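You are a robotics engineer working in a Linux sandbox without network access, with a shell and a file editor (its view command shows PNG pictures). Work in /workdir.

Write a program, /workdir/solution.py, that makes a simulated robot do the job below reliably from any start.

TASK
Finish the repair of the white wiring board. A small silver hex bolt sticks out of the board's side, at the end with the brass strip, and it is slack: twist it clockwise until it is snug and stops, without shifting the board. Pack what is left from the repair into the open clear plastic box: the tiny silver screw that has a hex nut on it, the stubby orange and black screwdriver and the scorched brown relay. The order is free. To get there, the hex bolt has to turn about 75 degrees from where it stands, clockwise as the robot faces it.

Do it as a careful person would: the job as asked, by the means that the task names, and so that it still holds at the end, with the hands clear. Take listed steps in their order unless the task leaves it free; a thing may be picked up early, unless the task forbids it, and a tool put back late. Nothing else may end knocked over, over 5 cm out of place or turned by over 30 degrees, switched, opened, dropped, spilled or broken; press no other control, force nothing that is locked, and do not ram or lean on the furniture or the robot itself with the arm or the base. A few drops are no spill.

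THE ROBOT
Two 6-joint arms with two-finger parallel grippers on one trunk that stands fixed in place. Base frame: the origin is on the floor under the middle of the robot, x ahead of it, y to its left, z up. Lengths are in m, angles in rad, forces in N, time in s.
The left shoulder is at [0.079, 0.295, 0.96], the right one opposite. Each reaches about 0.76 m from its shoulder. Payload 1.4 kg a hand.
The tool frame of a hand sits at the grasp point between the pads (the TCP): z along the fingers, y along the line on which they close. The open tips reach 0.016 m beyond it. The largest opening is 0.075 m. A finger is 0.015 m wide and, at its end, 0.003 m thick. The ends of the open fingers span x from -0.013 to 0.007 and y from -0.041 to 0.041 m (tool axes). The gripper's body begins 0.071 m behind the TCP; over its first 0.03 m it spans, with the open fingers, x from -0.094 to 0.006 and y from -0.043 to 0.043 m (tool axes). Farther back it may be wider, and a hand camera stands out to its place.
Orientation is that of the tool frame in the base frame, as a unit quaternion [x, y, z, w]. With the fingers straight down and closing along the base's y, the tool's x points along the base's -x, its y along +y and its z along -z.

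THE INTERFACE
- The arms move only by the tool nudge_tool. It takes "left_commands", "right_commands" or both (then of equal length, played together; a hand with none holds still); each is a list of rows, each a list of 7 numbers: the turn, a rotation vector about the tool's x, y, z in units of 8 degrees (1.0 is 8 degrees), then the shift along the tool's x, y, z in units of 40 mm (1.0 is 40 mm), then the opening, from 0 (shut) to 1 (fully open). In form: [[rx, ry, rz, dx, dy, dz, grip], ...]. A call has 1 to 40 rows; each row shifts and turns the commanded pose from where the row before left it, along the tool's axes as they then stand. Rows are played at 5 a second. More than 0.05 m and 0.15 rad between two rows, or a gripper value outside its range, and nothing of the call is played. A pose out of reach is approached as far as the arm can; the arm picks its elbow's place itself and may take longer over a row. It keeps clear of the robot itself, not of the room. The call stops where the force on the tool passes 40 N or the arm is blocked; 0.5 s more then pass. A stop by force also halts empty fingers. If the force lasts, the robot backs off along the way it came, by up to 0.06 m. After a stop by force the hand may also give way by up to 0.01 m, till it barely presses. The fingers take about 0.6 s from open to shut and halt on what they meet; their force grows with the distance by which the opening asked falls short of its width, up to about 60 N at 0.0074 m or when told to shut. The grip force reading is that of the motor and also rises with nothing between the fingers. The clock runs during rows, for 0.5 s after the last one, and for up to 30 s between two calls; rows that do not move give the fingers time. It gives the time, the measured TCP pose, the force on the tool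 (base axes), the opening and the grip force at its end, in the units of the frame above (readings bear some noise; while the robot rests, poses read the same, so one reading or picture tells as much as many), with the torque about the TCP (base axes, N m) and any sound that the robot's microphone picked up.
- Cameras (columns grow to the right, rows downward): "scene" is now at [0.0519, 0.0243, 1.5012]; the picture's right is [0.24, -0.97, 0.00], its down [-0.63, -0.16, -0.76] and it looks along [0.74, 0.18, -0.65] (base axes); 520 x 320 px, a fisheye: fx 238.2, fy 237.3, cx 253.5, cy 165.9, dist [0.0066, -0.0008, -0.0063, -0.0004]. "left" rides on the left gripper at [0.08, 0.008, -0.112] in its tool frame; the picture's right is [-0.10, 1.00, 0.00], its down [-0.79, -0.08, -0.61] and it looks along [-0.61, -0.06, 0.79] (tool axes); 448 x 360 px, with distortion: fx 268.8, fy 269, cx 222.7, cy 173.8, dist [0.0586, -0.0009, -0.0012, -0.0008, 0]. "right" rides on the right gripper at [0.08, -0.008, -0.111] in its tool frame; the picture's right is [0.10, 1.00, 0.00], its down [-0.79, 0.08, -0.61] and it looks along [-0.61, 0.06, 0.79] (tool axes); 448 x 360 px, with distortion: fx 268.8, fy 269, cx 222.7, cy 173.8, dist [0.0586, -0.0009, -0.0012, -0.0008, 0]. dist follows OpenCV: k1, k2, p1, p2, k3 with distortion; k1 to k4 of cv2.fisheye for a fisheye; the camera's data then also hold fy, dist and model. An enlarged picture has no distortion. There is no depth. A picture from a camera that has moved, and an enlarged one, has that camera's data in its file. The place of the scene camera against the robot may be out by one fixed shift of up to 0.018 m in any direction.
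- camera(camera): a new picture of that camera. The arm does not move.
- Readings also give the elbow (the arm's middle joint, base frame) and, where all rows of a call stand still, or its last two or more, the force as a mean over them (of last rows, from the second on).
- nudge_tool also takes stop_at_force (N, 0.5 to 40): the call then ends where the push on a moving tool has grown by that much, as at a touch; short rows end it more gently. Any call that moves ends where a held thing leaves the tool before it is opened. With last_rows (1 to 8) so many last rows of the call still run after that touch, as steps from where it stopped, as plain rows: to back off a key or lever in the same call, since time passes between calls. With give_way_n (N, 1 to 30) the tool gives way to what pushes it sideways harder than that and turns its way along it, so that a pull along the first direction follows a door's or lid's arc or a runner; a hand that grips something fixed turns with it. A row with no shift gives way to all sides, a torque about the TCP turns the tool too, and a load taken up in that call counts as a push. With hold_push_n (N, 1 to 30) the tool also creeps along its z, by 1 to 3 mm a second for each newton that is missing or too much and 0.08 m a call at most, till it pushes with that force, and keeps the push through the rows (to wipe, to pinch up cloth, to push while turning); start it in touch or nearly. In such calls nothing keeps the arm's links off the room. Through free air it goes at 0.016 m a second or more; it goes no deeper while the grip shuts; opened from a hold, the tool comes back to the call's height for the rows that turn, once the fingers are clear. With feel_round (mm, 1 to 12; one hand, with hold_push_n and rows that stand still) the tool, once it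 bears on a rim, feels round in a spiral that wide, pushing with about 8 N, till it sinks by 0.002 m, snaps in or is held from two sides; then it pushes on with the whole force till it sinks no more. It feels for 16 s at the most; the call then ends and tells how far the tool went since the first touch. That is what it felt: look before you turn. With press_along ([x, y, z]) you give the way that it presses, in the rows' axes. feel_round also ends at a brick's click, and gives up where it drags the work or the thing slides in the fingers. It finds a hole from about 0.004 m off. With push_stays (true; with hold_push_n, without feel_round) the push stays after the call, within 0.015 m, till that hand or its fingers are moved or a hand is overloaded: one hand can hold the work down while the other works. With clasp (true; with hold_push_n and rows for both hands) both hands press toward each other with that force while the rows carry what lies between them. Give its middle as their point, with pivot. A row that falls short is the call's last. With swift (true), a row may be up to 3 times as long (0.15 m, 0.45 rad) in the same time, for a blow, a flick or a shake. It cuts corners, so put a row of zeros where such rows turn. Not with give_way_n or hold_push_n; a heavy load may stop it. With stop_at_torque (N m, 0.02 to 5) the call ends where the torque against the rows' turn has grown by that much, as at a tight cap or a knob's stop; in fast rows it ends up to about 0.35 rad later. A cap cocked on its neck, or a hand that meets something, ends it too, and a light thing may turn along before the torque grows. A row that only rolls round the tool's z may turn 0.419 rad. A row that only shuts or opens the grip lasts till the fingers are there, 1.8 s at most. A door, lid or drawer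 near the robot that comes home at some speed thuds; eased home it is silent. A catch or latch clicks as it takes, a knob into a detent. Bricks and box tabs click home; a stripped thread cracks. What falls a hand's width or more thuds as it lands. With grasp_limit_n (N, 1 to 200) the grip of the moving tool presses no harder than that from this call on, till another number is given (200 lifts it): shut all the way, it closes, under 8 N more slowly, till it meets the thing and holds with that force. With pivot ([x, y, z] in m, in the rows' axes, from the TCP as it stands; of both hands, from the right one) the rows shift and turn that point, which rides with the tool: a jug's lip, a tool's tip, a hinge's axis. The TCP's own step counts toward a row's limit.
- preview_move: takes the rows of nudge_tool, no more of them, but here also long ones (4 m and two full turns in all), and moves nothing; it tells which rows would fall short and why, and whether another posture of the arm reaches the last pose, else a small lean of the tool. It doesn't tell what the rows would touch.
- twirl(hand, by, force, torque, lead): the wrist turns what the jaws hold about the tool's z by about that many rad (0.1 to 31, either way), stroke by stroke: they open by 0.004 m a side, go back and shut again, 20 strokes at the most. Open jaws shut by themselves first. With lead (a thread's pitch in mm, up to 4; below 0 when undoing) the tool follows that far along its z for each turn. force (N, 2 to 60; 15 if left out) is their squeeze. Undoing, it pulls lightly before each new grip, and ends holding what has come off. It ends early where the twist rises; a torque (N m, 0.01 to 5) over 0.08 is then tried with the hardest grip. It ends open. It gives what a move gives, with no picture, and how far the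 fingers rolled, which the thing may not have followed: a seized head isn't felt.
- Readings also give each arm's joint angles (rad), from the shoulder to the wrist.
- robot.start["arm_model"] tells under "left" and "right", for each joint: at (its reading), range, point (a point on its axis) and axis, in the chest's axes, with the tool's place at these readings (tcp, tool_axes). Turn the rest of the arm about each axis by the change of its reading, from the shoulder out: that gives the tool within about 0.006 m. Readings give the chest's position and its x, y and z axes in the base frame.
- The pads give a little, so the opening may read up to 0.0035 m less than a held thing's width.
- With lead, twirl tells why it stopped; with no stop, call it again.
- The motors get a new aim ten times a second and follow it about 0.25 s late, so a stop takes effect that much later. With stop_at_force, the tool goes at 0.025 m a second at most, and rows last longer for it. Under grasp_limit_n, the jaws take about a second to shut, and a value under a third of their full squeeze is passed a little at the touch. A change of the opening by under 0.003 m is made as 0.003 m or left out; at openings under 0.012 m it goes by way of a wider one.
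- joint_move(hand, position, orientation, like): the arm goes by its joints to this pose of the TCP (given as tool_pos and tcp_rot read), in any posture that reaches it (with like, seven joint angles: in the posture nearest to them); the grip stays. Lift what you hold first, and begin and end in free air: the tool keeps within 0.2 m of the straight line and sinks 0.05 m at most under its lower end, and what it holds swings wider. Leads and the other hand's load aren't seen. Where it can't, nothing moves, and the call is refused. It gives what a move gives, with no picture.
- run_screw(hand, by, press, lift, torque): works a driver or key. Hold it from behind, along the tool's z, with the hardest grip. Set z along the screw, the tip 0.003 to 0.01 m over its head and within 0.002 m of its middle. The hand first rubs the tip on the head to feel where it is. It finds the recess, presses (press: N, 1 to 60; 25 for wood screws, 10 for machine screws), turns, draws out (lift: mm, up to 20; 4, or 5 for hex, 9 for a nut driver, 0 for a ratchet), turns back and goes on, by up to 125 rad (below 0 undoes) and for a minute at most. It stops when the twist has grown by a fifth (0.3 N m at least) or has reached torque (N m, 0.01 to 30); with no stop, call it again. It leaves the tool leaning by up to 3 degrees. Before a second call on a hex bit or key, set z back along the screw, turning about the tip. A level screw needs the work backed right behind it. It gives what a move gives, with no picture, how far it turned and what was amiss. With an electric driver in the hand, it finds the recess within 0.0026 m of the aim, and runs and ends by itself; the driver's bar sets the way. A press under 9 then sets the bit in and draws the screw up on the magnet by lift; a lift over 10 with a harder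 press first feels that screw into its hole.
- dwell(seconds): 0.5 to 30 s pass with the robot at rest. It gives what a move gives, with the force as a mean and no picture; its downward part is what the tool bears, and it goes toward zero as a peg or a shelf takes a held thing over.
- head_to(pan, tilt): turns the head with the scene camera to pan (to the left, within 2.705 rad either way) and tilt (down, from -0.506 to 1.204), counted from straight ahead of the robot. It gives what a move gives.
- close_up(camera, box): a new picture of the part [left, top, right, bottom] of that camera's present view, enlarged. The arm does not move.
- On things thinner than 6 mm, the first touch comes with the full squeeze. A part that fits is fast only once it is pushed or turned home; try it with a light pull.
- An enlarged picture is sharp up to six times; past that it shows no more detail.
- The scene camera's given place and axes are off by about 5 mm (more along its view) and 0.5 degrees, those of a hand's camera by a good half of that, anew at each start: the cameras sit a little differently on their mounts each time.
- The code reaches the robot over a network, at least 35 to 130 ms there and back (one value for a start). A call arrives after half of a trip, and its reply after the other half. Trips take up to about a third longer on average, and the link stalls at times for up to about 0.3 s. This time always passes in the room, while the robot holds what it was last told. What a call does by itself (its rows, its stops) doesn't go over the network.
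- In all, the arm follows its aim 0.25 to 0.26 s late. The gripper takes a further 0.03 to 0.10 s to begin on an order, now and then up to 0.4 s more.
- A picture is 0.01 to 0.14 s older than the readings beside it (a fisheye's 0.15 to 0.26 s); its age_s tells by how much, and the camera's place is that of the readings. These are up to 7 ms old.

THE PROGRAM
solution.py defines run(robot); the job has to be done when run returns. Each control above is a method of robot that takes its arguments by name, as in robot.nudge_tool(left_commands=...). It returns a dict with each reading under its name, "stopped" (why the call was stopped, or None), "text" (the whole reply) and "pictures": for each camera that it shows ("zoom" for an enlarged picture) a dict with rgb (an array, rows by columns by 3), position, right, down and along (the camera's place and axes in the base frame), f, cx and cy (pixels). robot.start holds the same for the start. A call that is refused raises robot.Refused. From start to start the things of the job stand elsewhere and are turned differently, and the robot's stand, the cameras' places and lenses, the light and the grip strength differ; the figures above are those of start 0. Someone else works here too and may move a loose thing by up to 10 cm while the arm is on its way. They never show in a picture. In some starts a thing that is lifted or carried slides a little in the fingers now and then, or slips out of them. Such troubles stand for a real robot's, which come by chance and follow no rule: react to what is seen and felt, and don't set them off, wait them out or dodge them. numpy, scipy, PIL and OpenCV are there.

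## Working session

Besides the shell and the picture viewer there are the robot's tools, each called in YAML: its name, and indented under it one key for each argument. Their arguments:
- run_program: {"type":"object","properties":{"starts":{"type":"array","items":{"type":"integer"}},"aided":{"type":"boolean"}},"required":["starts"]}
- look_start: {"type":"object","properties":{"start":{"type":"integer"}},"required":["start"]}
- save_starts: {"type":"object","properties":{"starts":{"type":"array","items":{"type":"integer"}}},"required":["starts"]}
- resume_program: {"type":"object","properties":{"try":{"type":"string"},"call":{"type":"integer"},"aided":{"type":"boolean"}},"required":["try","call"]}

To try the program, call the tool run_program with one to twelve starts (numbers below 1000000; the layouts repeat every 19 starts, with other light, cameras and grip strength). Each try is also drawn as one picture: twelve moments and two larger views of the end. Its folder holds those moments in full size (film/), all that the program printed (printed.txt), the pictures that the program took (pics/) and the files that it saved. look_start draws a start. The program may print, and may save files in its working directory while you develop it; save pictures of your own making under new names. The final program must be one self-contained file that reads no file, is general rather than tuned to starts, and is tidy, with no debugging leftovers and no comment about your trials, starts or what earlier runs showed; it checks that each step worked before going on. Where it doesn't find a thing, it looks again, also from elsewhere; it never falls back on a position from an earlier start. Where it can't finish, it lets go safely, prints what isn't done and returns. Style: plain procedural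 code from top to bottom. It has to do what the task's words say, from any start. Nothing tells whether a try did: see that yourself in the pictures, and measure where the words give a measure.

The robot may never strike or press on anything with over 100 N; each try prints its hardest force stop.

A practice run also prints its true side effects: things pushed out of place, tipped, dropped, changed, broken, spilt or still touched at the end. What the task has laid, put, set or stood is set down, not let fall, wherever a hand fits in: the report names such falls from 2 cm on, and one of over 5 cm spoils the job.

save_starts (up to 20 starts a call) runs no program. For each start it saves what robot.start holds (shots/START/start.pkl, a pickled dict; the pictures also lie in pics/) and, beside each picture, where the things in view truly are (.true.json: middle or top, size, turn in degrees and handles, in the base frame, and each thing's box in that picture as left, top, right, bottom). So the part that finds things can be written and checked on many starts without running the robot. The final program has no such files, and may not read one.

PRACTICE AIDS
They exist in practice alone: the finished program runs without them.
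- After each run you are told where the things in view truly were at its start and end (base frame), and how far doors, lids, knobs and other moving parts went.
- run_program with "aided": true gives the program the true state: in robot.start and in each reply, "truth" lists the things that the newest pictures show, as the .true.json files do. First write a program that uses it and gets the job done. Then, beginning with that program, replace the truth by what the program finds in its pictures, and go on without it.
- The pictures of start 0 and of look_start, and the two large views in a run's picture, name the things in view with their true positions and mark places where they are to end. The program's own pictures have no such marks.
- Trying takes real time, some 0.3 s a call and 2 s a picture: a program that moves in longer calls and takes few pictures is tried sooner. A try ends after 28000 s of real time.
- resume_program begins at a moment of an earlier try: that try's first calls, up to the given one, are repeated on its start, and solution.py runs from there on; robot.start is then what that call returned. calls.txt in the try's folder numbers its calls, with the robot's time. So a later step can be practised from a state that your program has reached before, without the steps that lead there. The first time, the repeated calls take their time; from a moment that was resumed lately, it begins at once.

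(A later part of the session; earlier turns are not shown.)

```bash
cd /workdir && cp cand.py solution.py && cmp solution.py runs/032_start570135/solution.py && echo "restored, identical to the tested build"; python3 - <<'E'
import cv2,glob,numpy as np
fs=sorted(glob.glob('/workdir/runs/034_start570028/pics/1*_left.png'))[-2:]
cv2.imwrite('/workdir/v/probe034.png',cv2.resize(np.hstack([cv2.imread(f) for f in fs]),None,fx=1.6,fy=1.6,interpolation=cv2.INTER_CUBIC))
E
```

```text
restored, identical to the tested build
```

View /workdir/v/probe034.png

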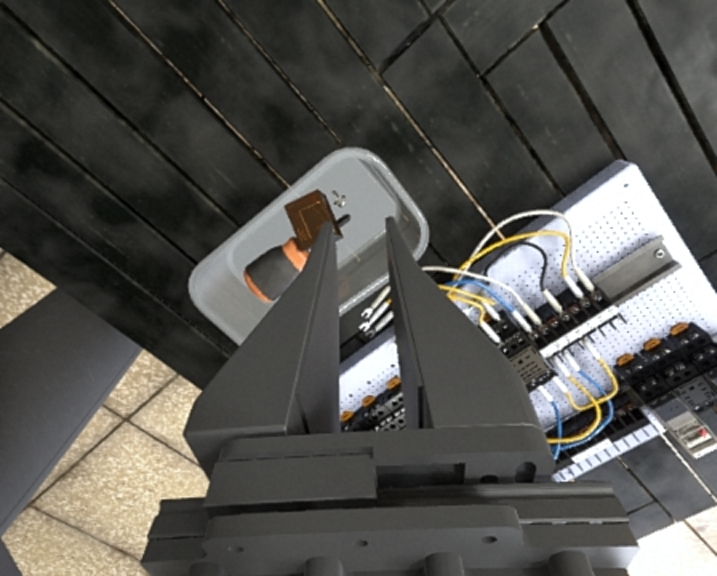

